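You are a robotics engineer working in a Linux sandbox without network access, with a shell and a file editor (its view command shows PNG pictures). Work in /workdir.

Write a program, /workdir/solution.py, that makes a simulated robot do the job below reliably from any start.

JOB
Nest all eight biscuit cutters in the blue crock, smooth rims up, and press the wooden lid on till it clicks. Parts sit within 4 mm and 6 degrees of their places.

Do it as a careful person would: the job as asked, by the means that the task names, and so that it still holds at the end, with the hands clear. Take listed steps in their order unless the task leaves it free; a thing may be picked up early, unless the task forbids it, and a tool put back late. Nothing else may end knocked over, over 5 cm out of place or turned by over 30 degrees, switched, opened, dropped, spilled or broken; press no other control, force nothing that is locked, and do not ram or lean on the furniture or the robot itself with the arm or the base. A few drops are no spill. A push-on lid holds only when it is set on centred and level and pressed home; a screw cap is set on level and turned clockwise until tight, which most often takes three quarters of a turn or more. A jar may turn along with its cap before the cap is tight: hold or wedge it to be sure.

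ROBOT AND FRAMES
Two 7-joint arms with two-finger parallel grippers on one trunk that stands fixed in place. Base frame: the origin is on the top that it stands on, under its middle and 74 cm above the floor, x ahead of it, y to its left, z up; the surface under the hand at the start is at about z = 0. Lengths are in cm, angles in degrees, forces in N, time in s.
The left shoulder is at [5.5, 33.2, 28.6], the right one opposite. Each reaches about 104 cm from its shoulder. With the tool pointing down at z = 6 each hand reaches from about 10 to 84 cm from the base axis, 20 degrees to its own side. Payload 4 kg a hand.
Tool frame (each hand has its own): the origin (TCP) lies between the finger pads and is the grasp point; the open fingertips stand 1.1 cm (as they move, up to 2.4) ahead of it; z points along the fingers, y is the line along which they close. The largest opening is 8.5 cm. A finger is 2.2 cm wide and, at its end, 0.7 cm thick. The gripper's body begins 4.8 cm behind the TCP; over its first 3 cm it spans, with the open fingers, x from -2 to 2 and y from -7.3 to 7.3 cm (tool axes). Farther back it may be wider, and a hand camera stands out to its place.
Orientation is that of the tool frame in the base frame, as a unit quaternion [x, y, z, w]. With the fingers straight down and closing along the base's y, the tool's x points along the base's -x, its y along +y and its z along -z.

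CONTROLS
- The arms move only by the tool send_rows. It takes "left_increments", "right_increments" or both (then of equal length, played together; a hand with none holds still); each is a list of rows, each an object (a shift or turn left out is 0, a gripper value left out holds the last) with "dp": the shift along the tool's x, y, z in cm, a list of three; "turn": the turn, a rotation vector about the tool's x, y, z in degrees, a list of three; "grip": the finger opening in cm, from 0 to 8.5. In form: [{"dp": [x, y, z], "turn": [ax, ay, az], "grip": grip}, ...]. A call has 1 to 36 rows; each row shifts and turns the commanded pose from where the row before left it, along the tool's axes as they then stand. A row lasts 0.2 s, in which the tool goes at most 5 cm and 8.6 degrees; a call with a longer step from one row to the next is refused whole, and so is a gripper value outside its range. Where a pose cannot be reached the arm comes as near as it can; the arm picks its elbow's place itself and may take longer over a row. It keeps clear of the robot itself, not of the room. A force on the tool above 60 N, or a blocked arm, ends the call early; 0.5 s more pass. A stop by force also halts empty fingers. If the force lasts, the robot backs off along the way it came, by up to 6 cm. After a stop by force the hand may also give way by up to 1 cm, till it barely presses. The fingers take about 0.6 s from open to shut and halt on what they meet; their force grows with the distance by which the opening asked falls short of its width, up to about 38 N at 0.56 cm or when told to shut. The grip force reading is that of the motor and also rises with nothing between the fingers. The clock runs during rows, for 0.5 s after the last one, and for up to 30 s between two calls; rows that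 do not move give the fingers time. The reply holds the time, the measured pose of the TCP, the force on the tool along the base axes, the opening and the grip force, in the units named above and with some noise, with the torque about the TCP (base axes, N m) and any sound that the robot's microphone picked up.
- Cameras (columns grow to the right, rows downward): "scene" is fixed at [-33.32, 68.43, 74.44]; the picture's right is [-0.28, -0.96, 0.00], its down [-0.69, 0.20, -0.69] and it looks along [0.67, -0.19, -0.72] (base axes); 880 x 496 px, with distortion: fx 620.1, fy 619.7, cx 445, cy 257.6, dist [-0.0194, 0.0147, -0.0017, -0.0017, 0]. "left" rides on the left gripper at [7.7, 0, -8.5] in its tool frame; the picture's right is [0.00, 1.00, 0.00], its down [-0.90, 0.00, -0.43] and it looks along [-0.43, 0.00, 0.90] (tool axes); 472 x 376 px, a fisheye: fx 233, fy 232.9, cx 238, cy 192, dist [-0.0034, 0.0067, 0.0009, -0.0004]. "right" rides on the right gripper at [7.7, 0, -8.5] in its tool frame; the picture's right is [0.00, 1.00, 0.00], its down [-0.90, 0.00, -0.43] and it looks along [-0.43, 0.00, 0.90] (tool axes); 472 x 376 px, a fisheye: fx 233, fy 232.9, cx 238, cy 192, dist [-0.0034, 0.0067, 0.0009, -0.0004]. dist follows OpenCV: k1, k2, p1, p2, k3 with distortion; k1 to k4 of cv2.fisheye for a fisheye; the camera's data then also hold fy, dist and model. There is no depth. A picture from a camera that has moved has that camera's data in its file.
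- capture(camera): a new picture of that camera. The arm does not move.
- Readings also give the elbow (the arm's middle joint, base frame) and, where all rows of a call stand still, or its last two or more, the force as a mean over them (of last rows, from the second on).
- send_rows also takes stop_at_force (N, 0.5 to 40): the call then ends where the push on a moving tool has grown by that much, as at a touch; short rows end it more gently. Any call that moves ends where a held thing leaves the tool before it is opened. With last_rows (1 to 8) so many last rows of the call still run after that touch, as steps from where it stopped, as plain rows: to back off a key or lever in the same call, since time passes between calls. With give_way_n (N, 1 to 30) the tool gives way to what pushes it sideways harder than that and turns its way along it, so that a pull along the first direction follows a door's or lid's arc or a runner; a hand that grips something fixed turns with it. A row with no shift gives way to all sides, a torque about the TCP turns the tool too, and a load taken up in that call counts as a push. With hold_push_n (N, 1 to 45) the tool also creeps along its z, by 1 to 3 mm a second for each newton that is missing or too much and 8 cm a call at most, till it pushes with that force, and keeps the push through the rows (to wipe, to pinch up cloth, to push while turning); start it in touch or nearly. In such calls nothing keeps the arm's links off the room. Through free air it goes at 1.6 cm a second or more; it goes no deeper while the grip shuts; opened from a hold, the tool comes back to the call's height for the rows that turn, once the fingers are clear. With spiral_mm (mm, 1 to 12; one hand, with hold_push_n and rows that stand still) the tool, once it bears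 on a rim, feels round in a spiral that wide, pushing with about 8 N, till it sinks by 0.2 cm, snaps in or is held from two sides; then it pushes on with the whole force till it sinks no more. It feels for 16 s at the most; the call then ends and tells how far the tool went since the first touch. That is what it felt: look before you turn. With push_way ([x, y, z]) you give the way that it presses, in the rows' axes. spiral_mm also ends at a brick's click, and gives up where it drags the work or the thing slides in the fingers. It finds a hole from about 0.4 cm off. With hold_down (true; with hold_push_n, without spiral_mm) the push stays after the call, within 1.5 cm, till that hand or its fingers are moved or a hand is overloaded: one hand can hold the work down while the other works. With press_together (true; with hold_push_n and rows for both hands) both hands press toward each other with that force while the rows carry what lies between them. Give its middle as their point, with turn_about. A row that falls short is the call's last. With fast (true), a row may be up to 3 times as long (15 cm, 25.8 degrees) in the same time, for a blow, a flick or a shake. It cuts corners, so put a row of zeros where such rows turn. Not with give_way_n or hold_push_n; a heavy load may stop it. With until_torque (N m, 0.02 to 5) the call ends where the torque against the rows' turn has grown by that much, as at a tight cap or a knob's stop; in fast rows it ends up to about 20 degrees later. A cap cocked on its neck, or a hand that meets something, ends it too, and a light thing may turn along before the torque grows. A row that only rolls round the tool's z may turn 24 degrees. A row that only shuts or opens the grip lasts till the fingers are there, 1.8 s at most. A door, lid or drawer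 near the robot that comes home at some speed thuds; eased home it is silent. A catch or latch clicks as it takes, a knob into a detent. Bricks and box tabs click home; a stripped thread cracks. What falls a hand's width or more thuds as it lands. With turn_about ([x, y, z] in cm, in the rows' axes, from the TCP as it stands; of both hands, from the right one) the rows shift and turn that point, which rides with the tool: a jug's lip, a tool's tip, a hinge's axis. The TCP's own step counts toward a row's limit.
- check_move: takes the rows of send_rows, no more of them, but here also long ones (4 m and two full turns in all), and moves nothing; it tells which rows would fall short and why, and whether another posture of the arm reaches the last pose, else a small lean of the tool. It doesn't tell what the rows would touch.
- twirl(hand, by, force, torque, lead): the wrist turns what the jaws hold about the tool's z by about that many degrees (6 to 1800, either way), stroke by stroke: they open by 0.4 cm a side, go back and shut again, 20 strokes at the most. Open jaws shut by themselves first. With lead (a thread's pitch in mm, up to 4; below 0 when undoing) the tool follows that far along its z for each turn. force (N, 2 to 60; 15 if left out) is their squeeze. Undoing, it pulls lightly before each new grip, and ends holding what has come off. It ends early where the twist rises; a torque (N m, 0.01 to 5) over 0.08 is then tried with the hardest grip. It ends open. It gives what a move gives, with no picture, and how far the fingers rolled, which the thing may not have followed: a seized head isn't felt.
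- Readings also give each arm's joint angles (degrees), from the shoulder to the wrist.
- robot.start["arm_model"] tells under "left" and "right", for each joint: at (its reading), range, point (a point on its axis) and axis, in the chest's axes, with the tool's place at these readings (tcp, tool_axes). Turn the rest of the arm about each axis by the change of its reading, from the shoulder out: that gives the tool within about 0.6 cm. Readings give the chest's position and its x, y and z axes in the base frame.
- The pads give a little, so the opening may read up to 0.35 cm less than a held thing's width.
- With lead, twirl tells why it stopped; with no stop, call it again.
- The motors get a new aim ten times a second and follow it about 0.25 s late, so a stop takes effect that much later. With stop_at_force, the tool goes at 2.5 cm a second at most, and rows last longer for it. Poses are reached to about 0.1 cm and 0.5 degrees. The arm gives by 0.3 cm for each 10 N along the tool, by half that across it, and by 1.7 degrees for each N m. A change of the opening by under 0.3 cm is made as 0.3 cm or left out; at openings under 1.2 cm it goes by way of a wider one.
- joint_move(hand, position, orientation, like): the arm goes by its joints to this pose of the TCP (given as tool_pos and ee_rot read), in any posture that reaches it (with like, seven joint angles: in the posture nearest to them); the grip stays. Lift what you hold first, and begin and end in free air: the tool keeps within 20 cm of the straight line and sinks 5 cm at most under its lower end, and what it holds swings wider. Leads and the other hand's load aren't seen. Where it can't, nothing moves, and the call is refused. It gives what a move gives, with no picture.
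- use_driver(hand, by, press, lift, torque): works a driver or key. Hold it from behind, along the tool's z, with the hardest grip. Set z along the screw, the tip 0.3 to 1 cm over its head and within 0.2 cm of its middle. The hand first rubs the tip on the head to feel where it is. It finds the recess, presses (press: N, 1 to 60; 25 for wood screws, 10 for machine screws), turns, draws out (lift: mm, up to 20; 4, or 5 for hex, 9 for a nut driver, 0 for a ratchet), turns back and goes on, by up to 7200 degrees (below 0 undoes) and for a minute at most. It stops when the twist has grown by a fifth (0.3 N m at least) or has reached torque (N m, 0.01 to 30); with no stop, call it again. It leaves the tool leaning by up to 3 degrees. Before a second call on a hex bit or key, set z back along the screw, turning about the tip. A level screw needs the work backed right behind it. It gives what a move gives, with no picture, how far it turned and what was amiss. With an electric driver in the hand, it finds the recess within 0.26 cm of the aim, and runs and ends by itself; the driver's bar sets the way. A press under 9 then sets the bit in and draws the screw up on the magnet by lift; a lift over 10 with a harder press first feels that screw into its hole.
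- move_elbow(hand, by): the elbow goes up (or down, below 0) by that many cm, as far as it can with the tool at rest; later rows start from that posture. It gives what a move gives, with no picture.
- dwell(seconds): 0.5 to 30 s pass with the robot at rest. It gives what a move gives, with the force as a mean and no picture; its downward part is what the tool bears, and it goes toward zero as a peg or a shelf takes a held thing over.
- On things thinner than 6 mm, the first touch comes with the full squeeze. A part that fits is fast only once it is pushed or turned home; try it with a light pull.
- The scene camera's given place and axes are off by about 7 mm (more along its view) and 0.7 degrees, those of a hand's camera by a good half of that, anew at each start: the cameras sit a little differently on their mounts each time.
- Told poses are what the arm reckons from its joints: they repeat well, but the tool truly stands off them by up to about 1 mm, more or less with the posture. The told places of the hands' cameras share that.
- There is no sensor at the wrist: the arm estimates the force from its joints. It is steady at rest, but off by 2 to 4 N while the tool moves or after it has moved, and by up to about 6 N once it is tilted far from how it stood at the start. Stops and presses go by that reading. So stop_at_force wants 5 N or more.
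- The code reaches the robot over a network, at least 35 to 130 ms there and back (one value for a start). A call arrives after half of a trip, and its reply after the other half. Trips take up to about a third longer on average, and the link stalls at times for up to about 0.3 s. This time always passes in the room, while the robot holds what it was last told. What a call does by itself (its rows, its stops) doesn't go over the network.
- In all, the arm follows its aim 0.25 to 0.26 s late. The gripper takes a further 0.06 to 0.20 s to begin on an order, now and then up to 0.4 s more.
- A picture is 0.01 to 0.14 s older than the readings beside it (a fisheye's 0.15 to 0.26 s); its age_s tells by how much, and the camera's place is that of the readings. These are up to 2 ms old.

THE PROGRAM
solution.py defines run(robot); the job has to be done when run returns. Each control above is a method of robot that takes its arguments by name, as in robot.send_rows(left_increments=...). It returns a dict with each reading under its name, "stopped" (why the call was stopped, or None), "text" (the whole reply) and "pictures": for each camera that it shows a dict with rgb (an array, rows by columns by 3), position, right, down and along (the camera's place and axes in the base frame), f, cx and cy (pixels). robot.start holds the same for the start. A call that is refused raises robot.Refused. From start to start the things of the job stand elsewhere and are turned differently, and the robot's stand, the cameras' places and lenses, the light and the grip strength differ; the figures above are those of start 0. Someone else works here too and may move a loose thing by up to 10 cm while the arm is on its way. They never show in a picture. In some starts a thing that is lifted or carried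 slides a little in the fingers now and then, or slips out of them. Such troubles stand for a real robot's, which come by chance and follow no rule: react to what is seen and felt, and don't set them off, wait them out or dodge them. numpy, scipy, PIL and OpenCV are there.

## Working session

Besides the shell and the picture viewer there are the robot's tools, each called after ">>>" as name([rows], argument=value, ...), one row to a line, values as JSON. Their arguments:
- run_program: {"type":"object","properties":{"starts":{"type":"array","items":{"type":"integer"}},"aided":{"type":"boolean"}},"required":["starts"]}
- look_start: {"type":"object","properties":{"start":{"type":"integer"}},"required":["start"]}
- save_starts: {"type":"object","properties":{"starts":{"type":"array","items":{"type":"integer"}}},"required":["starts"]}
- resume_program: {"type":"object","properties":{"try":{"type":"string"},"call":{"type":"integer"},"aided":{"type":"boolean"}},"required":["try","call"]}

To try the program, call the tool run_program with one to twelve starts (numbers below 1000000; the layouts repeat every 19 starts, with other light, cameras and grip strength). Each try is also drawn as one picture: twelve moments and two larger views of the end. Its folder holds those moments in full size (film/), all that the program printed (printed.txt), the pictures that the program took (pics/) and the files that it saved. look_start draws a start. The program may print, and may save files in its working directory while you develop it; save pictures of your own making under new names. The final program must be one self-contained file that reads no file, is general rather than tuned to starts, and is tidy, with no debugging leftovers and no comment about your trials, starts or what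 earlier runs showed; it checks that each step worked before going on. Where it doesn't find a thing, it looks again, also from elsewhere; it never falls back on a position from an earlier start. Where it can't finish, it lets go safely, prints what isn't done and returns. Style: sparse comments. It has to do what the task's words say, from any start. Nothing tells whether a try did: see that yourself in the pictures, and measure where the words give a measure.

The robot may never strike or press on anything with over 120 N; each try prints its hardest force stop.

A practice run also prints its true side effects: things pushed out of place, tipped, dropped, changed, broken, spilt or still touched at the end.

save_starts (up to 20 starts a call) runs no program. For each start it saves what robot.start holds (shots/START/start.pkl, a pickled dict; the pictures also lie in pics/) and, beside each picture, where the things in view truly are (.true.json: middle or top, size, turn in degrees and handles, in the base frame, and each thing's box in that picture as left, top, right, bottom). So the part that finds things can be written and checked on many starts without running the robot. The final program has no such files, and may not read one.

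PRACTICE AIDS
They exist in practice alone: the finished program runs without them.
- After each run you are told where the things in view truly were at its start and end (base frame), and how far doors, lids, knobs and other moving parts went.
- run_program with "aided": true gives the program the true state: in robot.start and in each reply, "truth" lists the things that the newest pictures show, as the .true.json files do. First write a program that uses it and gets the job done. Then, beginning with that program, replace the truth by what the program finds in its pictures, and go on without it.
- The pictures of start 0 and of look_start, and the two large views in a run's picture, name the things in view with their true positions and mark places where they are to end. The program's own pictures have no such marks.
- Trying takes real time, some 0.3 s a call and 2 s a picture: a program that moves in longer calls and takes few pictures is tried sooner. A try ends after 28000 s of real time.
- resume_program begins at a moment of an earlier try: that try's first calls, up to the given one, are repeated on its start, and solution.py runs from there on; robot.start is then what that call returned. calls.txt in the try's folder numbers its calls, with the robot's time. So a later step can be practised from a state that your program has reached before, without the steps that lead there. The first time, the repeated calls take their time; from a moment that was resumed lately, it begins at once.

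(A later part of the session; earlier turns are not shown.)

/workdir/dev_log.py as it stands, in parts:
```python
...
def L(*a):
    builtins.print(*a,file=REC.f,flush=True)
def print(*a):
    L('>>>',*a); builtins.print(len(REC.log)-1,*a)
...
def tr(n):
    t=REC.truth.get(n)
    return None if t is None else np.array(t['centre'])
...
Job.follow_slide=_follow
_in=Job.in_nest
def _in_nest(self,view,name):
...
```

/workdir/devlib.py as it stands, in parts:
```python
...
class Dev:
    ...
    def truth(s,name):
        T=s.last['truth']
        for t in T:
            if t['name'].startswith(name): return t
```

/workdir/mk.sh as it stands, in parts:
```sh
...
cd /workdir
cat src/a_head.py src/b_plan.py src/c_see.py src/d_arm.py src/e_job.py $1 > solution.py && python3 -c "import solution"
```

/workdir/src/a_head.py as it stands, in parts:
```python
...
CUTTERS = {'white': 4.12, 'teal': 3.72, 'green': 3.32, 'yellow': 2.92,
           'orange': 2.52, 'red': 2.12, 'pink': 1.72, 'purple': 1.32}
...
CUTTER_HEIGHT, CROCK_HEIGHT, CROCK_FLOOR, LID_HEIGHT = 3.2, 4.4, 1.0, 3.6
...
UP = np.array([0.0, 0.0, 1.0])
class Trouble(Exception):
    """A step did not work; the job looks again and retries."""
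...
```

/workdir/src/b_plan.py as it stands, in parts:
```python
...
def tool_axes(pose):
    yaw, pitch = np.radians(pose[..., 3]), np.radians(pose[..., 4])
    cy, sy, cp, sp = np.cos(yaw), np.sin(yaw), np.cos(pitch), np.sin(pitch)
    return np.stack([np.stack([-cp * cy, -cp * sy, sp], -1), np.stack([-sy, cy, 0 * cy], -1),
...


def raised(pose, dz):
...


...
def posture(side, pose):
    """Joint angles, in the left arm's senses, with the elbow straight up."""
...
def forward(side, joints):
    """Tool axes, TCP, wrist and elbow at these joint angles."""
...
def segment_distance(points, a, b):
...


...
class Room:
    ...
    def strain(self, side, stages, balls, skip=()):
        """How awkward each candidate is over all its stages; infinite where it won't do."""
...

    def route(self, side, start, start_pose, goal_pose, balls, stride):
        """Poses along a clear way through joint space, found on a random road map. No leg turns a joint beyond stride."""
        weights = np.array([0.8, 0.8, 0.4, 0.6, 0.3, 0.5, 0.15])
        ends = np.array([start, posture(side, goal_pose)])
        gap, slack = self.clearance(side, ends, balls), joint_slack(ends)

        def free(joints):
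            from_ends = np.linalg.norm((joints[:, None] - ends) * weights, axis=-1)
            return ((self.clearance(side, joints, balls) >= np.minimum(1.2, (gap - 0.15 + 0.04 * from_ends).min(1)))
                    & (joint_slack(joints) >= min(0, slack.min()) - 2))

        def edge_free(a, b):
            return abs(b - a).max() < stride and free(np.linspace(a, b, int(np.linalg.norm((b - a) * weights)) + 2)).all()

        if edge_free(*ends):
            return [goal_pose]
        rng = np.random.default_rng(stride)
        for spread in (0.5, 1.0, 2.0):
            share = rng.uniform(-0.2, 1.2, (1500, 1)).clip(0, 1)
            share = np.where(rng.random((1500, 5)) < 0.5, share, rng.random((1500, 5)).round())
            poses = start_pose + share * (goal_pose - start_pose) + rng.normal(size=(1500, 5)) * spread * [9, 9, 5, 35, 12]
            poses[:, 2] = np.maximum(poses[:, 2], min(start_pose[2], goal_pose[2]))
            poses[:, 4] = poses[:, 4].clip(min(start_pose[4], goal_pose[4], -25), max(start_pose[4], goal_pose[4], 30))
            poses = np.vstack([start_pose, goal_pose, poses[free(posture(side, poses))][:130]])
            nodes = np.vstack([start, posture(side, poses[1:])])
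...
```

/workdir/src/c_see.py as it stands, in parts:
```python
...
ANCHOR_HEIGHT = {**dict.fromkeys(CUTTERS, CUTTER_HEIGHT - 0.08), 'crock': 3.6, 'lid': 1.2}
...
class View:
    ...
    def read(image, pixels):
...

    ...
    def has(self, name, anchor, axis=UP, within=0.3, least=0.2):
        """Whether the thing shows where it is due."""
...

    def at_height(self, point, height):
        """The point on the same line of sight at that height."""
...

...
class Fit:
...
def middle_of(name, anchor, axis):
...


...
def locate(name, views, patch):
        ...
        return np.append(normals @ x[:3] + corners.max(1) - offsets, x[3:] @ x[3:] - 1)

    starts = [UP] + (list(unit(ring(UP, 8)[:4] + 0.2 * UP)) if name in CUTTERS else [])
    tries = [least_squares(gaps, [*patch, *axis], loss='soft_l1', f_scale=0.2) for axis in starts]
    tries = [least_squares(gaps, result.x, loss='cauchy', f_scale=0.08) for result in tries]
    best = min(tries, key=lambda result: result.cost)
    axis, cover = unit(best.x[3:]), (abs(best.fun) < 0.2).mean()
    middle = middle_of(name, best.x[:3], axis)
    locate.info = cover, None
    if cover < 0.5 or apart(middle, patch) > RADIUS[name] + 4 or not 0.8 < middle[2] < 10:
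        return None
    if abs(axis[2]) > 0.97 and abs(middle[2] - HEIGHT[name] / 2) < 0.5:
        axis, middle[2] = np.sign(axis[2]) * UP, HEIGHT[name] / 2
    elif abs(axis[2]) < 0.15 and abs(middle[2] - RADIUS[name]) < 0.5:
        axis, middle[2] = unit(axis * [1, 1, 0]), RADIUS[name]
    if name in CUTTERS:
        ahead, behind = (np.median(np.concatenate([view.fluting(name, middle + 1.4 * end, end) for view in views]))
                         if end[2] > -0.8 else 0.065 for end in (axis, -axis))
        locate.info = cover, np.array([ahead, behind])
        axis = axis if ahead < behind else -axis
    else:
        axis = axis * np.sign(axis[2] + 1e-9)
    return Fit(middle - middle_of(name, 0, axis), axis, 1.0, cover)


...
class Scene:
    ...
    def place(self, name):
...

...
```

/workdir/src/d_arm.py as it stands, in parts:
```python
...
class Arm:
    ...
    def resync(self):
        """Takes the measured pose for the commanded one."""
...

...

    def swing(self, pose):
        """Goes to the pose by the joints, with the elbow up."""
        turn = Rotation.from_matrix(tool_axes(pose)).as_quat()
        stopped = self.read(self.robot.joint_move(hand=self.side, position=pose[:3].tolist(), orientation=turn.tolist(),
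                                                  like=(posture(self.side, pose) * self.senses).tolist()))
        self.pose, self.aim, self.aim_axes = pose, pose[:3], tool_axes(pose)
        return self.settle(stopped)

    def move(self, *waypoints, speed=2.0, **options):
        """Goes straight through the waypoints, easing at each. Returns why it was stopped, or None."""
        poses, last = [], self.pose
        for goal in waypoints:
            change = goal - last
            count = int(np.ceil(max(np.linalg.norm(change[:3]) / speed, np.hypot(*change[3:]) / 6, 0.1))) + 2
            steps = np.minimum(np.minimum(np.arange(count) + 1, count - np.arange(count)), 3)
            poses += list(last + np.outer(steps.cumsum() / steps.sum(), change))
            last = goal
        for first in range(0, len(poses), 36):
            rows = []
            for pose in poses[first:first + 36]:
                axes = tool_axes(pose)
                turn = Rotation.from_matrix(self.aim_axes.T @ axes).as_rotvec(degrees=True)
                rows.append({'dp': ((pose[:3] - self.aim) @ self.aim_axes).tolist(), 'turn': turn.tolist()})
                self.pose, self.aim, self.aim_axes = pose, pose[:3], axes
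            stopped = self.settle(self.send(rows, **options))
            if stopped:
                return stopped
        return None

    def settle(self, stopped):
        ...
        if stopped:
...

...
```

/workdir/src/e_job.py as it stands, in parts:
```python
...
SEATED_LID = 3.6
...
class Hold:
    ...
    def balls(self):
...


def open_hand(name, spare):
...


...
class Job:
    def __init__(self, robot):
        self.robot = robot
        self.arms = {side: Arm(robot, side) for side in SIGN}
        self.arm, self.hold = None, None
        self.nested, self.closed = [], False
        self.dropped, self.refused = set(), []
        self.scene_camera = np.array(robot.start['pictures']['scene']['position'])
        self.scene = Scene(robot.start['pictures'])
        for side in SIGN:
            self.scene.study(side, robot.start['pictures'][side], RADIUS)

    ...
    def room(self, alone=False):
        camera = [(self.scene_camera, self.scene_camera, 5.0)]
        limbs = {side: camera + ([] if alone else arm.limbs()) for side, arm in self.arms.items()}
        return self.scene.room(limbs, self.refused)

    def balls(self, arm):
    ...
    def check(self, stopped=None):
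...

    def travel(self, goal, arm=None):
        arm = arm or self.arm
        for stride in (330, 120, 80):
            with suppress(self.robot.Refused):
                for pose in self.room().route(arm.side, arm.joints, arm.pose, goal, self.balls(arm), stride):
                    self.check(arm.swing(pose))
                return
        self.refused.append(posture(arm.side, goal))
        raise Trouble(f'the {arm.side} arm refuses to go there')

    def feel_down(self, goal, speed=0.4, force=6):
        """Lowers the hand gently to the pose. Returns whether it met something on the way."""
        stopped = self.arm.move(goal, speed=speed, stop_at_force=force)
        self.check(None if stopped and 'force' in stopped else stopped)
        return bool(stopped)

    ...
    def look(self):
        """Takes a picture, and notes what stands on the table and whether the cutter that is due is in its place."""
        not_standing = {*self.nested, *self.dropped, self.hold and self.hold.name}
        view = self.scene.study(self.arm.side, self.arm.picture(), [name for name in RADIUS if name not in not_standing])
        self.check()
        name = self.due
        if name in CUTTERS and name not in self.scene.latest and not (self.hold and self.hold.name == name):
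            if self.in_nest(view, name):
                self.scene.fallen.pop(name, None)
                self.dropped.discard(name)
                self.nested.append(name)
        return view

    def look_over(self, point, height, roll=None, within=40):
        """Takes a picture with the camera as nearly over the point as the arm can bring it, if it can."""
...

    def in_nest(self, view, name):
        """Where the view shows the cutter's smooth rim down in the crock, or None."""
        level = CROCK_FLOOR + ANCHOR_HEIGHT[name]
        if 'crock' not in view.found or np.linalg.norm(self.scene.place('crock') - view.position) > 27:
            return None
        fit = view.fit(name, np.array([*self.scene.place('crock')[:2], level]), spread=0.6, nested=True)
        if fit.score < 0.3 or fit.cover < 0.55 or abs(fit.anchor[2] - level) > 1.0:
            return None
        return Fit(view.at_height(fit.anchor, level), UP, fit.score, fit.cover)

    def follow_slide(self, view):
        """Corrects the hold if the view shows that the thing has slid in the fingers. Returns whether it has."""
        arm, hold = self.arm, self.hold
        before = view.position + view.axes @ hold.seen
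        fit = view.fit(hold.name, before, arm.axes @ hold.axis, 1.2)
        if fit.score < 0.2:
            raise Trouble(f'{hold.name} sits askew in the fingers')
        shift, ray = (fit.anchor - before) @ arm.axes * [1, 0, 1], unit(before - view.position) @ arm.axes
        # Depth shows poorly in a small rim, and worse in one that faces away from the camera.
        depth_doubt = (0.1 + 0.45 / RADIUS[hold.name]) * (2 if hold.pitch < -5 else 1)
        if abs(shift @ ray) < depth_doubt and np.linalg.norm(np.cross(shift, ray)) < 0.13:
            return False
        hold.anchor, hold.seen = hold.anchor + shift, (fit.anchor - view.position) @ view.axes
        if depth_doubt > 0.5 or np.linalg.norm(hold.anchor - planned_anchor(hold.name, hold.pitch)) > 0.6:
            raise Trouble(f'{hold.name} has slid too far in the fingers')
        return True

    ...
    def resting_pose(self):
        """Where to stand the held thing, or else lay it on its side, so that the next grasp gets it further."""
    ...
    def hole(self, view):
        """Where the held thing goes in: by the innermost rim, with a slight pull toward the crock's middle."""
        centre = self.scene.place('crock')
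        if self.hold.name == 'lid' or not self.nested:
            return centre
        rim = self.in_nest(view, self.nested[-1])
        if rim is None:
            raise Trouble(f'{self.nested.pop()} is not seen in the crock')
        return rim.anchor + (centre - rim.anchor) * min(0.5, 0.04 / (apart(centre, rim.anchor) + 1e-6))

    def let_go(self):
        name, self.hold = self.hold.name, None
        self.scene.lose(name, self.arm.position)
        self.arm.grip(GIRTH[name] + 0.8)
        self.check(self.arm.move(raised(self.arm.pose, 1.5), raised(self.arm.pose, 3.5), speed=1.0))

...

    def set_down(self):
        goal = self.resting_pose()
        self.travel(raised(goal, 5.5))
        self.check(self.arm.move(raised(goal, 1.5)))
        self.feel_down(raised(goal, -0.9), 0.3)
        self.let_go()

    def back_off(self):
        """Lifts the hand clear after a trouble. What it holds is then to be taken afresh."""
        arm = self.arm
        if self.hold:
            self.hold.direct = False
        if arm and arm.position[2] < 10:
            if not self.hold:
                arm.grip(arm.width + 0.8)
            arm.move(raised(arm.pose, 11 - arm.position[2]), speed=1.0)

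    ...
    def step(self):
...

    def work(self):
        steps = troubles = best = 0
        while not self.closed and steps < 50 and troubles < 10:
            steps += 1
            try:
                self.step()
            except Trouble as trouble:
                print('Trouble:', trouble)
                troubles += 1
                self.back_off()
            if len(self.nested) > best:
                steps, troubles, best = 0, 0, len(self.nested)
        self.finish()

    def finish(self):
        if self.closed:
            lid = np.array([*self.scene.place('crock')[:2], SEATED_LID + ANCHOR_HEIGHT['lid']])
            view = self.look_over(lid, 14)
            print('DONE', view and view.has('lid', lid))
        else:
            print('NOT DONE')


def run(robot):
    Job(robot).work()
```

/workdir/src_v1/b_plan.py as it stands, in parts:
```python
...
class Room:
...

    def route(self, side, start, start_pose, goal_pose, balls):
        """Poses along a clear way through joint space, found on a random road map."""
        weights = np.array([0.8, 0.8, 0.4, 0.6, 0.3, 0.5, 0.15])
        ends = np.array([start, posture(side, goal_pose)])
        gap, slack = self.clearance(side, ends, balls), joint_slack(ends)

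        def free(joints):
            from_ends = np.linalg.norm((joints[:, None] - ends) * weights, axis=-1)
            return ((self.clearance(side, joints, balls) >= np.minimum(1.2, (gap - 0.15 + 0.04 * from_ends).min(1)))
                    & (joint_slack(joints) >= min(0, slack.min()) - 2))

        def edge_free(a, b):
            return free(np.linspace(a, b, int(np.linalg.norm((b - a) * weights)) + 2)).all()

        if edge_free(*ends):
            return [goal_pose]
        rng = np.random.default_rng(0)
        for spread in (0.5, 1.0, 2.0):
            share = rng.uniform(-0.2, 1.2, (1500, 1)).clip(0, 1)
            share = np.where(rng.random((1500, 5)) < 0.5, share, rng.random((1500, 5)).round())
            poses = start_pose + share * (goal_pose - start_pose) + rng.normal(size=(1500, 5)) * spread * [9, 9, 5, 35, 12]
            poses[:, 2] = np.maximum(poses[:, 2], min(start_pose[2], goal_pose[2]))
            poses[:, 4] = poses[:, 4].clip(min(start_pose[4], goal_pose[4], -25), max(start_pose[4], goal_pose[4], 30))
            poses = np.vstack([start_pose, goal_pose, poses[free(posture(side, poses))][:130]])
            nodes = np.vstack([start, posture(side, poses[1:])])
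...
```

```bash
cd /workdir; python3 - <<'E'
def sub(path, pairs):
    s=open(path).read()
    for a,b in pairs:
        if isinstance(a,tuple):
            i=s.index(a[0]); j=s.index(a[1],i); s=s[:i]+b+s[j:]
        else:
            assert s.count(a)==1,(path,a,s.count(a)); s=s.replace(a,b)
    open(path,'w').write(s)
open('edit.py','w').write('''def sub(path, pairs):
    s=open(path).read()
    for a,b in pairs:
        if isinstance(a,tuple):
            i=s.index(a[0]); j=s.index(a[1],i); s=s[:i]+b+s[j:]
        else:
            assert s.count(a)==1,(path,a,s.count(a)); s=s.replace(a,b)
    open(path,'w').write(s)
''')
sub('src/b_plan.py',[
('''    def route(self, side, start, start_pose, goal_pose, balls, stride):
        """Poses along a clear way through joint space, found on a random road map. No leg turns a joint beyond stride."""
''','''    def route(self, side, start, start_pose, goal_pose, balls):
        """Poses along a clear way through joint space, found on a random road map."""
'''),
("return abs(b - a).max() < stride and free(","return free("),
("default_rng(stride)","default_rng(0)"),
])
sub('src/c_see.py',[
("    locate.info = cover, None\n",""),
("        locate.info = cover, np.array([ahead, behind])\n",""),
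("if cover < 0.5 or","if cover < 0.58 or"),
])
sub('src/d_arm.py',[
(("    def swing(","    def move("),'''    def swing(self, pose):
        """Goes to the pose by the joints. A way that is far from straight goes in short legs, lest the arm pick another."""
        start, goal = self.joints, posture(self.side, pose)
        axes, way = forward(self.side, np.linspace(start, goal, 15))[:2]
        plain = (abs(axes[:, 2, 1]).max() < 0.25 and segment_distance(way, way[0], way[-1]).max() < 14
                 and way[:, 2].min() > way[[0, -1], 2].min() - 2.5)
        legs = 1 if plain else int(abs(goal - start).max() / 40) + 1
        for leg in range(1, legs + 1):
            joints, before = start + (goal - start) * leg / legs, (self.axes, self.position, self.joints)
            axes, position = forward(self.side, joints)[:2] if leg < legs else (tool_axes(pose), pose[:3])
            stopped = self.joint_move(axes, position, joints)
            if stopped:
                self.joint_move(*before)
                return stopped
        self.pose, self.aim, self.aim_axes = pose, position, axes
        return self.settle(None)

    def joint_move(self, axes, position, joints):
        stopped = self.read(self.robot.joint_move(hand=self.side, position=position.tolist(), like=(joints * self.senses).tolist(),
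                                                  orientation=Rotation.from_matrix(axes).as_quat().tolist()))
        self.resync()
        return stopped

'''),
])
sub('src/e_job.py',[
(("    def travel(","    def feel_down("),'''    def travel(self, goal, arm=None):
        """Goes to the goal, passing high enough for things that have been moved unseen."""
        arm, room = arm or self.arm, self.room()
        room.clutter = np.maximum(room.clutter, CROCK_HEIGHT - 0.4)
        try:
            for pose in room.route(arm.side, arm.joints, arm.pose, goal, self.balls(arm)):
                self.check(arm.swing(pose))
        except (Trouble, self.robot.Refused):
            self.shunned.append(posture(arm.side, goal))
            raise

'''),
("self.dropped, self.refused = set(), []","self.dropped, self.shunned = set(), []\n        self.rim_offset = np.zeros(3)"),
("self.scene.room(limbs, self.refused)","self.scene.room(limbs, self.shunned)"),
('''            if self.in_nest(view, name):
''','''            if self.sees_nested(view, name):
'''),
(("    def in_nest(","    def follow_slide("),'''    def sees_nested(self, view, name):
        """Whether the view shows the cutter's smooth rim down in the crock; if so, notes how far off centre."""
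        level, centre = CROCK_FLOOR + ANCHOR_HEIGHT[name], self.scene.place('crock')
        if 'crock' not in view.found or np.linalg.norm(centre - view.position) > 27:
            return False
        fit = view.fit(name, np.array([*centre[:2], level]), spread=0.6, nested=True)
        if fit.score < 0.35 or fit.cover < 0.6 or not -0.8 < fit.anchor[2] - level < 0.6:
            return False
        self.rim_offset = (view.at_height(fit.anchor, level) - centre) * [1, 1, 0]
        return True

'''),
(("        centre = self.scene.place('crock')\n        if self.hold.name == 'lid' or","    def let_go("),'''        centre = self.scene.place('crock')
        if self.hold.name == 'lid' or not self.nested:
            return centre
        self.sees_nested(view, self.nested[-1])
        return centre + self.rim_offset * max(0.5, 1 - 0.04 / (np.linalg.norm(self.rim_offset) + 1e-6))

'''),
(("    def set_down(","    def back_off("),'''    def set_down(self):
        """Puts the held thing on a free spot of the table, unless a look shows that the spot is taken."""
        arm, goal = self.arm, self.resting_pose()
        self.travel(raised(goal, 5.5))
        self.look()
        if not np.isfinite(self.room().strain(arm.side, [goal[None]], open_hand(self.hold.name, 0.8))[0]):
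            return
        self.feel_down(raised(goal, -0.9))
        if arm.position[2] > goal[2] + 1.8:
            self.shunned.append(posture(arm.side, goal))
            raise Trouble(f'{self.hold.name} met something over the table')
        self.let_go()

'''),
(("    def work(","def run("),'''    def work(self):
        steps = troubles = progress = 0
        while not self.closed and steps < 60 and troubles < 12:
            steps += 1
            try:
                self.step()
            except (Trouble, self.robot.Refused) as trouble:
                print('Trying again:', trouble)
                troubles += 1
                with suppress(self.robot.Refused):
                    self.back_off()
            if len(self.nested) > progress:
                steps, troubles, progress = 0, 0, len(self.nested)
                self.shunned.clear()
        if self.closed:
            self.finish()
        else:
            self.give_up()

    def finish(self):
        """Draws the hand back, and checks that the lid has stayed on."""
        seated = Fit(np.array([*self.scene.place('crock')[:2], SEATED_LID + ANCHOR_HEIGHT['lid']]), UP, 1, 1)
        self.scene.fallen['lid'], view = seated, None
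        with suppress(Trouble, self.robot.Refused):
            view = self.look_over(seated.anchor, 16)
        if view and view.has('lid', seated.anchor, within=0.4):
            print('All eight cutters are nested and the lid has clicked home.')
        else:
            print('The lid has clicked, but the last picture does not show it seated.')

    def give_up(self):
        with suppress(Trouble, self.robot.Refused):
            if self.hold:
                self.set_down()
        with suppress(Trouble, self.robot.Refused):
            if self.hold:
                self.feel_down(raised(self.arm.pose, 1.5 - self.arm.pose[2]))
                self.let_go()
        missing = [name for name in CUTTERS if name not in self.nested]
        print('Not done: the lid is not on' + (f', and these cutters are not nested: {", ".join(missing)}.' if missing else '.'))


'''),
])
s=open('src/b_plan.py').read().replace('refused','shunned'); open('src/b_plan.py','w').write(s)
s=open('src/c_see.py').read().replace('refused','shunned'); open('src/c_see.py','w').write(s)
sub('dev_log.py',[
(("_in=Job.in_nest","def run(robot)"),'''_in=Job.sees_nested
def _in_nest(self,view,name):
    f=_in(self,view,name); c=self.scene.place('crock')
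    if c is None or 'crock' not in view.found: return f
    g=view.fit(name,np.array([*c[:2],4.12]),spread=0.6,nested=True)
    L('      NEST',name,f,(view.at_height(g.anchor,4.12)-c)[:2],'z %.2f s %.2f c %.2f'%(g.anchor[2],g.score,g.cover),'true',None if tr(name) is None else tr(name)-tr('crock'))
    return f
Job.sees_nested=_in_nest
_loc=locate
def locate(name,views,patch):
    f=_loc(name,views,patch); t=REC.truth.get(name)
    L('      LOCATE',name,patch,f and (middle_of(name,f.anchor,f.axis),f.axis,round(f.cover,2)),'true',t and (t['centre'],t['tilt']))
    return f
'''),
])
E
./mk.sh dev_log.py; grep -n "refused\|in_nest" src/*.py
```

```text
(no output)
```

>>> run_program(starts=[29,41,49,52,32,16], aided=true)

```text
start 29: the program ran to its end; ended at 392 s after 273 calls; force stops 0; side effects: none; picture: runs/015_start29/film.png
truly, at the start (base frame, cm): stoneware crock middle [20.6, 35.6, 2.2], turned -1.0 degrees; white biscuit cutter middle [45.1, 23.5, 1.6], turned -102.0 degrees; teal biscuit cutter middle [43.0, 37.7, 1.6], turned 89.0 degrees; green biscuit cutter middle [39.3, 9.6, 1.6], turned 52.0 degrees; yellow biscuit cutter middle [24.3, 18.9, 1.6], turned -127.0 degrees; orange biscuit cutter middle [27.2, -2.4, 1.6], turned 42.0 degrees; red biscuit cutter middle [33.7, 21.2, 1.6], turned 88.0 degrees; pink biscuit cutter middle [18.5, 7.3, 1.6], turned -178.0 degrees; purple biscuit cutter middle [28.4, 27.0, 1.6], turned 113.0 degrees; wooden lid middle [52.0, 3.9, 1.8], turned -170.0 degrees; gingerbread door gable middle [42.4, -13.8, 5.2], turned -90.0 degrees; gingerbread back gable middle [46.2, -13.8, 5.2], turned -90.0 degrees; gingerbread side wall middle [38.6, -13.8, 3.6], turned -90.0 degrees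; gingerbread side wall middle [34.8, -13.8, 3.6], turned -90.0 degrees; wall biscuit holder middle [40.5, -13.8, 0.9], turned -90.0 degrees; gingerbread roof panel middle [27.0, -13.8, 1.1], turned 0.0 degrees
truly, at the end (base frame, cm): stoneware crock middle [20.7, 35.6, 2.2], turned -1.0 degrees; white biscuit cutter middle [20.7, 35.6, 2.6], turned -71.0 degrees; teal biscuit cutter middle [20.7, 35.6, 2.6], turned 105.0 degrees; green biscuit cutter middle [20.7, 35.6, 2.6], turned 53.0 degrees; yellow biscuit cutter middle [20.7, 35.6, 2.6], turned -127.0 degrees; orange biscuit cutter middle [20.8, 35.6, 2.6], turned -168.0 degrees; red biscuit cutter middle [20.8, 35.6, 2.6], turned 88.0 degrees; pink biscuit cutter middle [20.8, 35.7, 2.6], turned -177.0 degrees; purple biscuit cutter middle [20.8, 35.7, 2.6], turned 112.0 degrees; wooden lid middle [20.7, 35.6, 5.4], turned -169.0 degrees
268 Trying again: the right arm fell short
273 All eight cutters are nested and the lid has clicked home.

start 41: the program ran to its end; ended at 374 s after 272 calls; force stops 0; side effects: none; picture: runs/015_start41/film.png
truly, at the start (base frame, cm): stoneware crock middle [35.1, 13.3, 2.2], turned -98.0 degrees; white biscuit cutter middle [58.8, 21.0, 1.6], turned 72.0 degrees; teal biscuit cutter middle [45.4, 28.3, 1.6], turned -99.0 degrees; green biscuit cutter middle [23.1, 3.5, 1.6], turned 173.0 degrees; yellow biscuit cutter middle [21.1, 22.6, 1.6], turned -123.0 degrees; orange biscuit cutter middle [31.0, -5.9, 1.6], turned 40.0 degrees; red biscuit cutter middle [21.6, 11.7, 1.6], turned 55.0 degrees; pink biscuit cutter middle [31.3, 39.9, 1.6], turned 100.0 degrees; purple biscuit cutter middle [42.2, -0.2, 1.6], turned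 -164.0 degrees; wooden lid middle [58.5, 3.2, 1.8], turned 45.0 degrees; gingerbread door gable middle [42.4, -18.8, 5.2], turned -90.0 degrees; gingerbread side wall middle [38.6, -18.8, 3.6], turned -90.0 degrees; gingerbread side wall middle [34.8, -18.8, 3.6], turned -90.0 degrees; gingerbread back gable middle [46.2, -18.8, 5.2], turned -90.0 degrees; wall biscuit holder middle [40.5, -18.8, 0.9], turned -90.0 degrees; gingerbread roof panel middle [27.0, -18.8, 1.1], turned 0.0 degrees
truly, at the end (base frame, cm): stoneware crock middle [35.1, 13.3, 2.2], turned -98.0 degrees; white biscuit cutter middle [35.1, 13.3, 2.6], turned 73.0 degrees; teal biscuit cutter middle [35.2, 13.3, 2.6], turned -100.0 degrees; green biscuit cutter middle [35.1, 13.3, 2.6], turned 172.0 degrees; yellow biscuit cutter middle [35.2, 13.3, 2.6], turned -122.0 degrees; orange biscuit cutter middle [35.2, 13.2, 2.6], turned 31.0 degrees; red biscuit cutter middle [35.1, 13.3, 2.6], turned 54.0 degrees; pink biscuit cutter middle [35.0, 13.3, 2.6], turned 104.0 degrees; purple biscuit cutter middle [35.0, 13.3, 2.6], turned -167.0 degrees; wooden lid middle [35.1, 13.3, 5.4], turned 45.0 degrees; gingerbread side wall middle [34.8, -18.8, 3.6], turned -90.0 degrees; gingerbread side wall middle [38.6, -18.8, 3.6], turned -90.0 degrees; gingerbread door gable middle [42.4, -18.8, 5.2], turned -90.0 degrees; gingerbread back gable middle [46.2, -18.8, 5.2], turned -90.0 degrees; wall biscuit holder middle [40.5, -18.8, 0.9], turned -90.0 degrees; gingerbread roof panel middle [27.0, -18.8, 1.1], turned 0.0 degrees
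269 Trying again: the right arm fell short
272 All eight cutters are nested and the lid has clicked home.

start 49: the program ran to its end; ended at 494 s after 412 calls; force stops 0; side effects: none; picture: runs/015_start49/film.png
truly, at the start (base frame, cm): stoneware crock middle [36.2, 13.7, 2.2], turned -91.0 degrees; white biscuit cutter middle [51.8, 29.3, 1.6], turned -80.0 degrees; teal biscuit cutter middle [36.0, 33.5, 1.6], turned -123.0 degrees; green biscuit cutter middle [17.8, 5.0, 1.6], turned -116.0 degrees; yellow biscuit cutter middle [15.9, 29.1, 1.6], turned 43.0 degrees; orange biscuit cutter middle [29.8, -5.0, 1.6], turned -91.0 degrees; red biscuit cutter middle [26.3, 38.9, 1.6], turned 120.0 degrees; pink biscuit cutter middle [21.9, 18.6, 1.6], turned 130.0 degrees; purple biscuit cutter middle [44.8, 20.8, 1.6], turned 62.0 degrees; wooden lid middle [54.5, 9.0, 1.8], turned 111.0 degrees; gingerbread door gable middle [42.4, -18.8, 5.2], turned -90.0 degrees; gingerbread side wall middle [38.6, -18.8, 3.6], turned -90.0 degrees; gingerbread side wall middle [34.8, -18.8, 3.6], turned -90.0 degrees; gingerbread back gable middle [46.2, -18.8, 5.2], turned -90.0 degrees; wall biscuit holder middle [40.5, -18.8, 0.9], turned -90.0 degrees; gingerbread roof panel middle [27.0, -18.8, 1.1], turned 0.0 degrees
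truly, at the end (base frame, cm): stoneware crock middle [36.2, 13.7, 2.2], turned -91.0 degrees; white biscuit cutter middle [36.2, 13.6, 2.6], turned -82.0 degrees; teal biscuit cutter middle [36.3, 13.6, 2.6], turned -124.0 degrees; green biscuit cutter middle [36.3, 13.5, 2.6], turned -116.0 degrees; yellow biscuit cutter middle [36.3, 13.3, 2.6], turned 42.0 degrees; orange biscuit cutter middle [36.3, 13.4, 2.6], turned -101.0 degrees; red biscuit cutter middle [36.1, 13.4, 2.6], turned 117.0 degrees; pink biscuit cutter middle [36.1, 13.5, 2.6], turned 132.0 degrees; purple biscuit cutter middle [36.1, 13.4, 2.6], turned 59.0 degrees; wooden lid middle [36.2, 13.7, 5.4], turned 111.0 degrees; gingerbread side wall middle [34.8, -18.8, 3.6], turned -90.0 degrees; gingerbread side wall middle [38.6, -18.8, 3.6], turned -90.0 degrees; gingerbread door gable middle [42.4, -18.8, 5.2], turned -90.0 degrees; gingerbread back gable middle [46.2, -18.8, 5.2], turned -90.0 degrees; wall biscuit holder middle [40.5, -18.8, 0.9], turned -90.0 degrees; gingerbread roof panel middle [27.0, -18.8, 1.1], turned 0.0 degrees
409 Trying again: the right arm fell short
412 All eight cutters are nested and the lid has clicked home.

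start 52: the program ran to its end; ended at 397 s after 274 calls; force stops 0; side effects: none; picture: runs/015_start52/film.png
truly, at the start (base frame, cm): stoneware crock middle [33.8, 18.3, 2.2], turned -73.0 degrees; white biscuit cutter middle [54.6, 31.8, 1.6], turned 85.0 degrees; teal biscuit cutter middle [39.7, 34.4, 1.6], turned -85.0 degrees; green biscuit cutter middle [49.9, -3.0, 1.6], turned -75.0 degrees; yellow biscuit cutter middle [29.5, 34.1, 1.6], turned -175.0 degrees; orange biscuit cutter middle [25.8, -6.1, 1.6], turned -79.0 degrees; red biscuit cutter middle [20.1, 38.8, 1.6], turned -85.0 degrees; pink biscuit cutter middle [40.1, 4.8, 1.6], turned -80.0 degrees; purple biscuit cutter middle [10.0, 21.4, 1.6], turned -81.0 degrees; wooden lid middle [59.9, 12.1, 1.8], turned 77.0 degrees; gingerbread door gable middle [42.4, -18.8, 5.2], turned -90.0 degrees; gingerbread side wall middle [38.6, -18.8, 3.6], turned -90.0 degrees; gingerbread side wall middle [34.8, -18.8, 3.6], turned -90.0 degrees; gingerbread back gable middle [46.2, -18.8, 5.2], turned -90.0 degrees; wall biscuit holder middle [40.5, -18.8, 0.9], turned -90.0 degrees; gingerbread roof panel middle [27.0, -18.8, 1.1], turned 0.0 degrees
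truly, at the end (base frame, cm): stoneware crock middle [33.8, 18.3, 2.2], turned -73.0 degrees; white biscuit cutter middle [33.7, 18.2, 2.6], turned 55.0 degrees; teal biscuit cutter middle [33.7, 18.3, 2.6], turned -86.0 degrees; green biscuit cutter middle [33.8, 18.4, 2.6], turned -75.0 degrees; yellow biscuit cutter middle [33.8, 18.4, 2.6], turned -174.0 degrees; orange biscuit cutter middle [33.7, 18.4, 2.6], turned -85.0 degrees; red biscuit cutter middle [33.8, 18.4, 2.6], turned -84.0 degrees; pink biscuit cutter middle [33.8, 18.3, 2.6], turned -80.0 degrees; purple biscuit cutter middle [33.9, 18.4, 2.6], turned -84.0 degrees; wooden lid middle [33.8, 18.3, 5.4], turned 77.0 degrees; gingerbread side wall middle [34.8, -18.8, 3.6], turned -90.0 degrees; gingerbread side wall middle [38.6, -18.8, 3.6], turned -90.0 degrees; gingerbread door gable middle [42.4, -18.8, 5.2], turned -90.0 degrees; wall biscuit holder middle [40.5, -18.8, 0.9], turned -90.0 degrees; gingerbread back gable middle [46.2, -18.8, 5.2], turned -90.0 degrees; gingerbread roof panel middle [27.0, -18.8, 1.1], turned 0.0 degrees
269 Trying again: the right arm fell short
274 All eight cutters are nested and the lid has clicked home.

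start 32: the program ran to its end; ended at 435 s after 315 calls; force stops 0; side effects: none; picture: runs/015_start32/film.png
truly, at the start (base frame, cm): stoneware crock middle [33.7, 41.5, 2.2], turned -93.0 degrees; white biscuit cutter middle [52.4, 39.1, 1.6], turned 38.0 degrees; teal biscuit cutter middle [42.8, 56.2, 1.6], turned 107.0 degrees; green biscuit cutter middle [35.4, 14.4, 1.6], turned -56.0 degrees; yellow biscuit cutter middle [24.9, 52.7, 1.6], turned 102.0 degrees; orange biscuit cutter middle [30.6, 30.4, 1.6], turned -178.0 degrees; red biscuit cutter middle [18.6, 39.7, 1.6], turned 109.0 degrees; pink biscuit cutter middle [11.7, 47.2, 1.6], turned 63.0 degrees; purple biscuit cutter middle [25.2, 13.4, 1.6], turned 6.0 degrees; wooden lid middle [50.0, 17.4, 1.8], turned 0.0 degrees; gingerbread door gable middle [42.4, 1.2, 5.2], turned -90.0 degrees; gingerbread side wall middle [38.6, 1.2, 3.6], turned -90.0 degrees; gingerbread side wall middle [34.8, 1.2, 3.6], turned -90.0 degrees; gingerbread back gable middle [46.2, 1.2, 5.2], turned -90.0 degrees; wall biscuit holder middle [40.5, 1.2, 0.9], turned -90.0 degrees; gingerbread roof panel middle [27.0, 1.2, 1.1], turned 0.0 degrees
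truly, at the end (base frame, cm): stoneware crock middle [33.7, 41.5, 2.2], turned -93.0 degrees; wooden lid middle [33.7, 41.5, 5.4], turned -26.0 degrees; orange lollipop middle [34.8, -40.2, 3.4], turned -90.0 degrees; striped candy stick middle [24.0, -21.0, 1.2], turned 0.0 degrees; slate platter middle [37.0, -21.0, 1.2], turned -90.0 degrees; stick rest middle [24.0, -21.0, 0.6], turned -90.0 degrees; gingerbread roof panel middle [27.0, -43.2, 1.1], turned 0.0 degrees; gingerbread side wall middle [34.8, 1.2, 3.6], turned -90.0 degrees; garden biscuit holder middle [40.5, -43.2, 1.2], turned -90.0 degrees; gingerbread roof panel middle [27.0, 1.2, 1.1], turned 0.0 degrees; gingerbread side wall middle [38.6, 1.2, 3.6], turned -90.0 degrees; gingerbread door gable middle [42.4, 1.2, 5.2], turned -90.0 degrees; gingerbread leaflet middle [63.4, -21.0, 13.3], turned -90.0 degrees; wall biscuit holder middle [40.5, 1.2, 0.9], turned -90.0 degrees
190 Trying again: red has slid too far in the fingers
312 Trying again: the left arm fell short
315 All eight cutters are nested and the lid has clicked home.

start 16: the program ran to its end; ended at 381 s after 276 calls; force stops 0; side effects: none; picture: runs/015_start16/film.png
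truly, at the start (base frame, cm): stoneware crock middle [33.6, 16.8, 2.2], turned -92.0 degrees; white biscuit cutter middle [48.8, 21.9, 1.6], turned 4.0 degrees; teal biscuit cutter middle [16.6, 29.8, 1.6], turned 173.0 degrees; green biscuit cutter middle [28.9, 2.9, 1.6], turned 103.0 degrees; yellow biscuit cutter middle [34.0, 37.5, 1.6], turned 108.0 degrees; orange biscuit cutter middle [33.5, 28.6, 1.6], turned -159.0 degrees; red biscuit cutter middle [17.4, 10.7, 1.6], turned 60.0 degrees; pink biscuit cutter middle [42.2, 7.1, 1.6], turned -163.0 degrees; purple biscuit cutter middle [22.6, -4.8, 1.6], turned 176.0 degrees; wooden lid middle [54.7, -1.0, 1.8], turned -55.0 degrees; gingerbread door gable middle [42.4, -18.8, 5.2], turned -90.0 degrees; gingerbread side wall middle [38.6, -18.8, 3.6], turned -90.0 degrees; gingerbread side wall middle [34.8, -18.8, 3.6], turned -90.0 degrees; gingerbread back gable middle [46.2, -18.8, 5.2], turned -90.0 degrees; wall biscuit holder middle [40.5, -18.8, 0.9], turned -90.0 degrees; gingerbread roof panel middle [27.0, -18.8, 1.1], turned 0.0 degrees
truly, at the end (base frame, cm): stoneware crock middle [33.6, 16.8, 2.2], turned -92.0 degrees; white biscuit cutter middle [33.7, 16.8, 2.6], turned 4.0 degrees; teal biscuit cutter middle [33.7, 16.8, 2.6], turned 173.0 degrees; green biscuit cutter middle [33.7, 16.8, 2.6], turned 104.0 degrees; yellow biscuit cutter middle [33.6, 16.8, 2.6], turned 78.0 degrees; orange biscuit cutter middle [33.8, 16.8, 2.6], turned -160.0 degrees; red biscuit cutter middle [33.8, 16.8, 2.6], turned 58.0 degrees; pink biscuit cutter middle [33.8, 16.8, 2.6], turned -163.0 degrees; purple biscuit cutter middle [33.8, 16.8, 2.6], turned 178.0 degrees; wooden lid middle [33.6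, 16.8, 5.4], turned -55.0 degrees; gingerbread side wall middle [34.8, -18.8, 3.6], turned -90.0 degrees; gingerbread side wall middle [38.6, -18.8, 3.6], turned -90.0 degrees; gingerbread door gable middle [42.4, -18.8, 5.2], turned -90.0 degrees; wall biscuit holder middle [40.5, -18.8, 0.9], turned -90.0 degrees; gingerbread back gable middle [46.2, -18.8, 5.2], turned -90.0 degrees; gingerbread roof panel middle [27.0, -18.8, 1.1], turned 0.0 degrees
273 Trying again: the right arm fell short
276 All eight cutters are nested and the lid has clicked home.
```

```bash
cd /workdir; tail -22 runs/015_start29/dev.txt | cut -c1-260; python3 ev.py 015; grep -v "see \|NEST" runs/015_start49/dev.txt | awk '{print $4}' | sort | uniq -c | sort -rn | head -20
```

```text
253  366.0 r pick/lift/move               [52.06  3.93  7.18] ph -0 [38 51 -1 72  1 57 58] w 2.48 F [-1.9, 1.3, -2.0] | lid [ 0.06  0.04 -0.03] t0   
254  367.4 r pick/lift/move               [51.99  3.9   9.64] ph -0 [38 49 -1 71  1 60 58] w 2.48 F [-0.6, 2.1, -3.7] | lid [-0.    0.   -0.07] t0   
255  370.3 r line_up/travel/swing/joint_move [21.62 28.61 11.16] ph -0 [76 54  0 56  0 69 22] w 2.48 F [0.0, 2.3, -0.8] | lid [-0.01 -0.03 -0.05] t0   
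      see 257 [ 0.07 -0.21 -0.31 -0.04  0.23 -0.23] [74.15 50.4 ] crock[0.09 0.  ]
      HELD lid raw [-0.03 -0.03  0.04] s0.28  left [-0.02  0.04 -0.03] 0
258  373.5 r line_up/move                 [20.65 35.62 10.6 ] ph -0 [78 68  0 28  0 84 20] w 2.48 F [-0.7, 0.5, -0.7] | lid [ 0.07  0.05 -0.01] t0   
      see 260 [ 0.07 -0.21 -0.31 -0.04  0.23 -0.23] [74.15 50.4 ] 
      HELD lid raw [-0.02 -0.06 -0.05] s0.36  left [-0.    0.02  0.01] 0
261  376.1 r line_up/move                 [20.65 35.6   9.12] ph -0 [78 68  0 30  0 82 20] w 2.48 F [-1.5, 0.5, -0.5] | lid [-0.    0.05  0.01] t0   
262  377.3 r line_up/move                 [20.68 35.61  8.77] ph -0 [78 68  0 30  0 82 20] w 2.48 F [-0.6, 1.9, 0.1] | lid [-0.01  0.01 -0.04] t0   
263  379.5 r close/feel_down/move         [20.66 35.64  7.81] ph -0 [78 69  0 31  0 80 20] w 2.48 F [-0.4, 1.1, 1.3] | lid [0.05 0.04 0.  ] t0  stopped in row 8 (right hand): the force on the tool changed by as much as was asked; the commanded pose now l 
      see 265 [ 0.07 -0.21 -0.31 -0.04  0.23 -0.23] [74.15 50.4 ] 
      HELD lid raw [ 0.   -0.06 -0.03] s0.37  left [0.05 0.04 0.  ] 0
266  382.4 r close                        [20.63 35.65  7.63] ph 0 [78 68  0 32  0 80 20] w 2.48 F [-2.2, -6.8, 18.4] | lid [ 0.03  0.07 -0.08] t0 snap  
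267  384.3 r close/let_go/grip            [20.63 35.6   7.61] ph 0 [78 68  0 32  0 80 20] w 3.31 F [1.5, 2.4, -0.1]    
268  386.5 r close/let_go/move            [20.76 35.6   9.81] ph 0 [78 68  0 29  0 83 20] w 3.31 F [-1.8, 3.5, -2.3]    
>>> Trying again: the right arm fell short
269  387.5 r back_off/grip                [20.76 35.6   9.78] ph 0 [78 68  0 29  0 83 20] w 4.1 F [-1.5, 3.4, -2.4]    
270  388.9 r back_off/move                [20.75 35.6  10.97] ph 0 [78 67  0 28  0 85 20] w 4.1 F [-1.0, 0.4, -3.2]    
271  391.0 r finish/look_over/travel/swing/joint_move [25.69 30.58 16.03] ph 0 [72 57 -2 41  1 82 44] w 4.1 F [-0.9, 3.6, -2.5]    
      see 273 [ 0.07 -0.21 -0.31 -0.04  0.23 -0.23] [74.15 50.4 ] 
>>> All eight cutters are nested and the lid has clicked home.
== runs/015_start16 277
  slide 64 joint_move:line_up/travel/swing/joint_move teal [-0.04  0.01 -0.39] tilt 2 w 7.39
== runs/015_start29 274
== runs/015_start32 316
== runs/015_start41 273
== runs/015_start49 413
== runs/015_start52 275
     46 pick/travel/swing/joint_move
     44 pick/grip
     27 line_up/move
     18 pick/lift/move
     18 pick/close_in/feel_down/move
      9 pick/move
      9 pick/close_in/grip
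      9 line_up/travel/swing/joint_move
      8 nest/move
      8 nest/let_go/move
      8 nest/let_go/grip
      8 nest/feel_down/move
      8 [
      4 pick/choose_arm/use/travel/swing/joint_move
      3 pick/choose_arm/use/survey/look_over/travel/swing/joint_move
      2 [-0.03
      2 [-0.01
      1 the
      1 pick/choose_arm/use/survey/grip
      1 pick/choose_arm/use/grip
```

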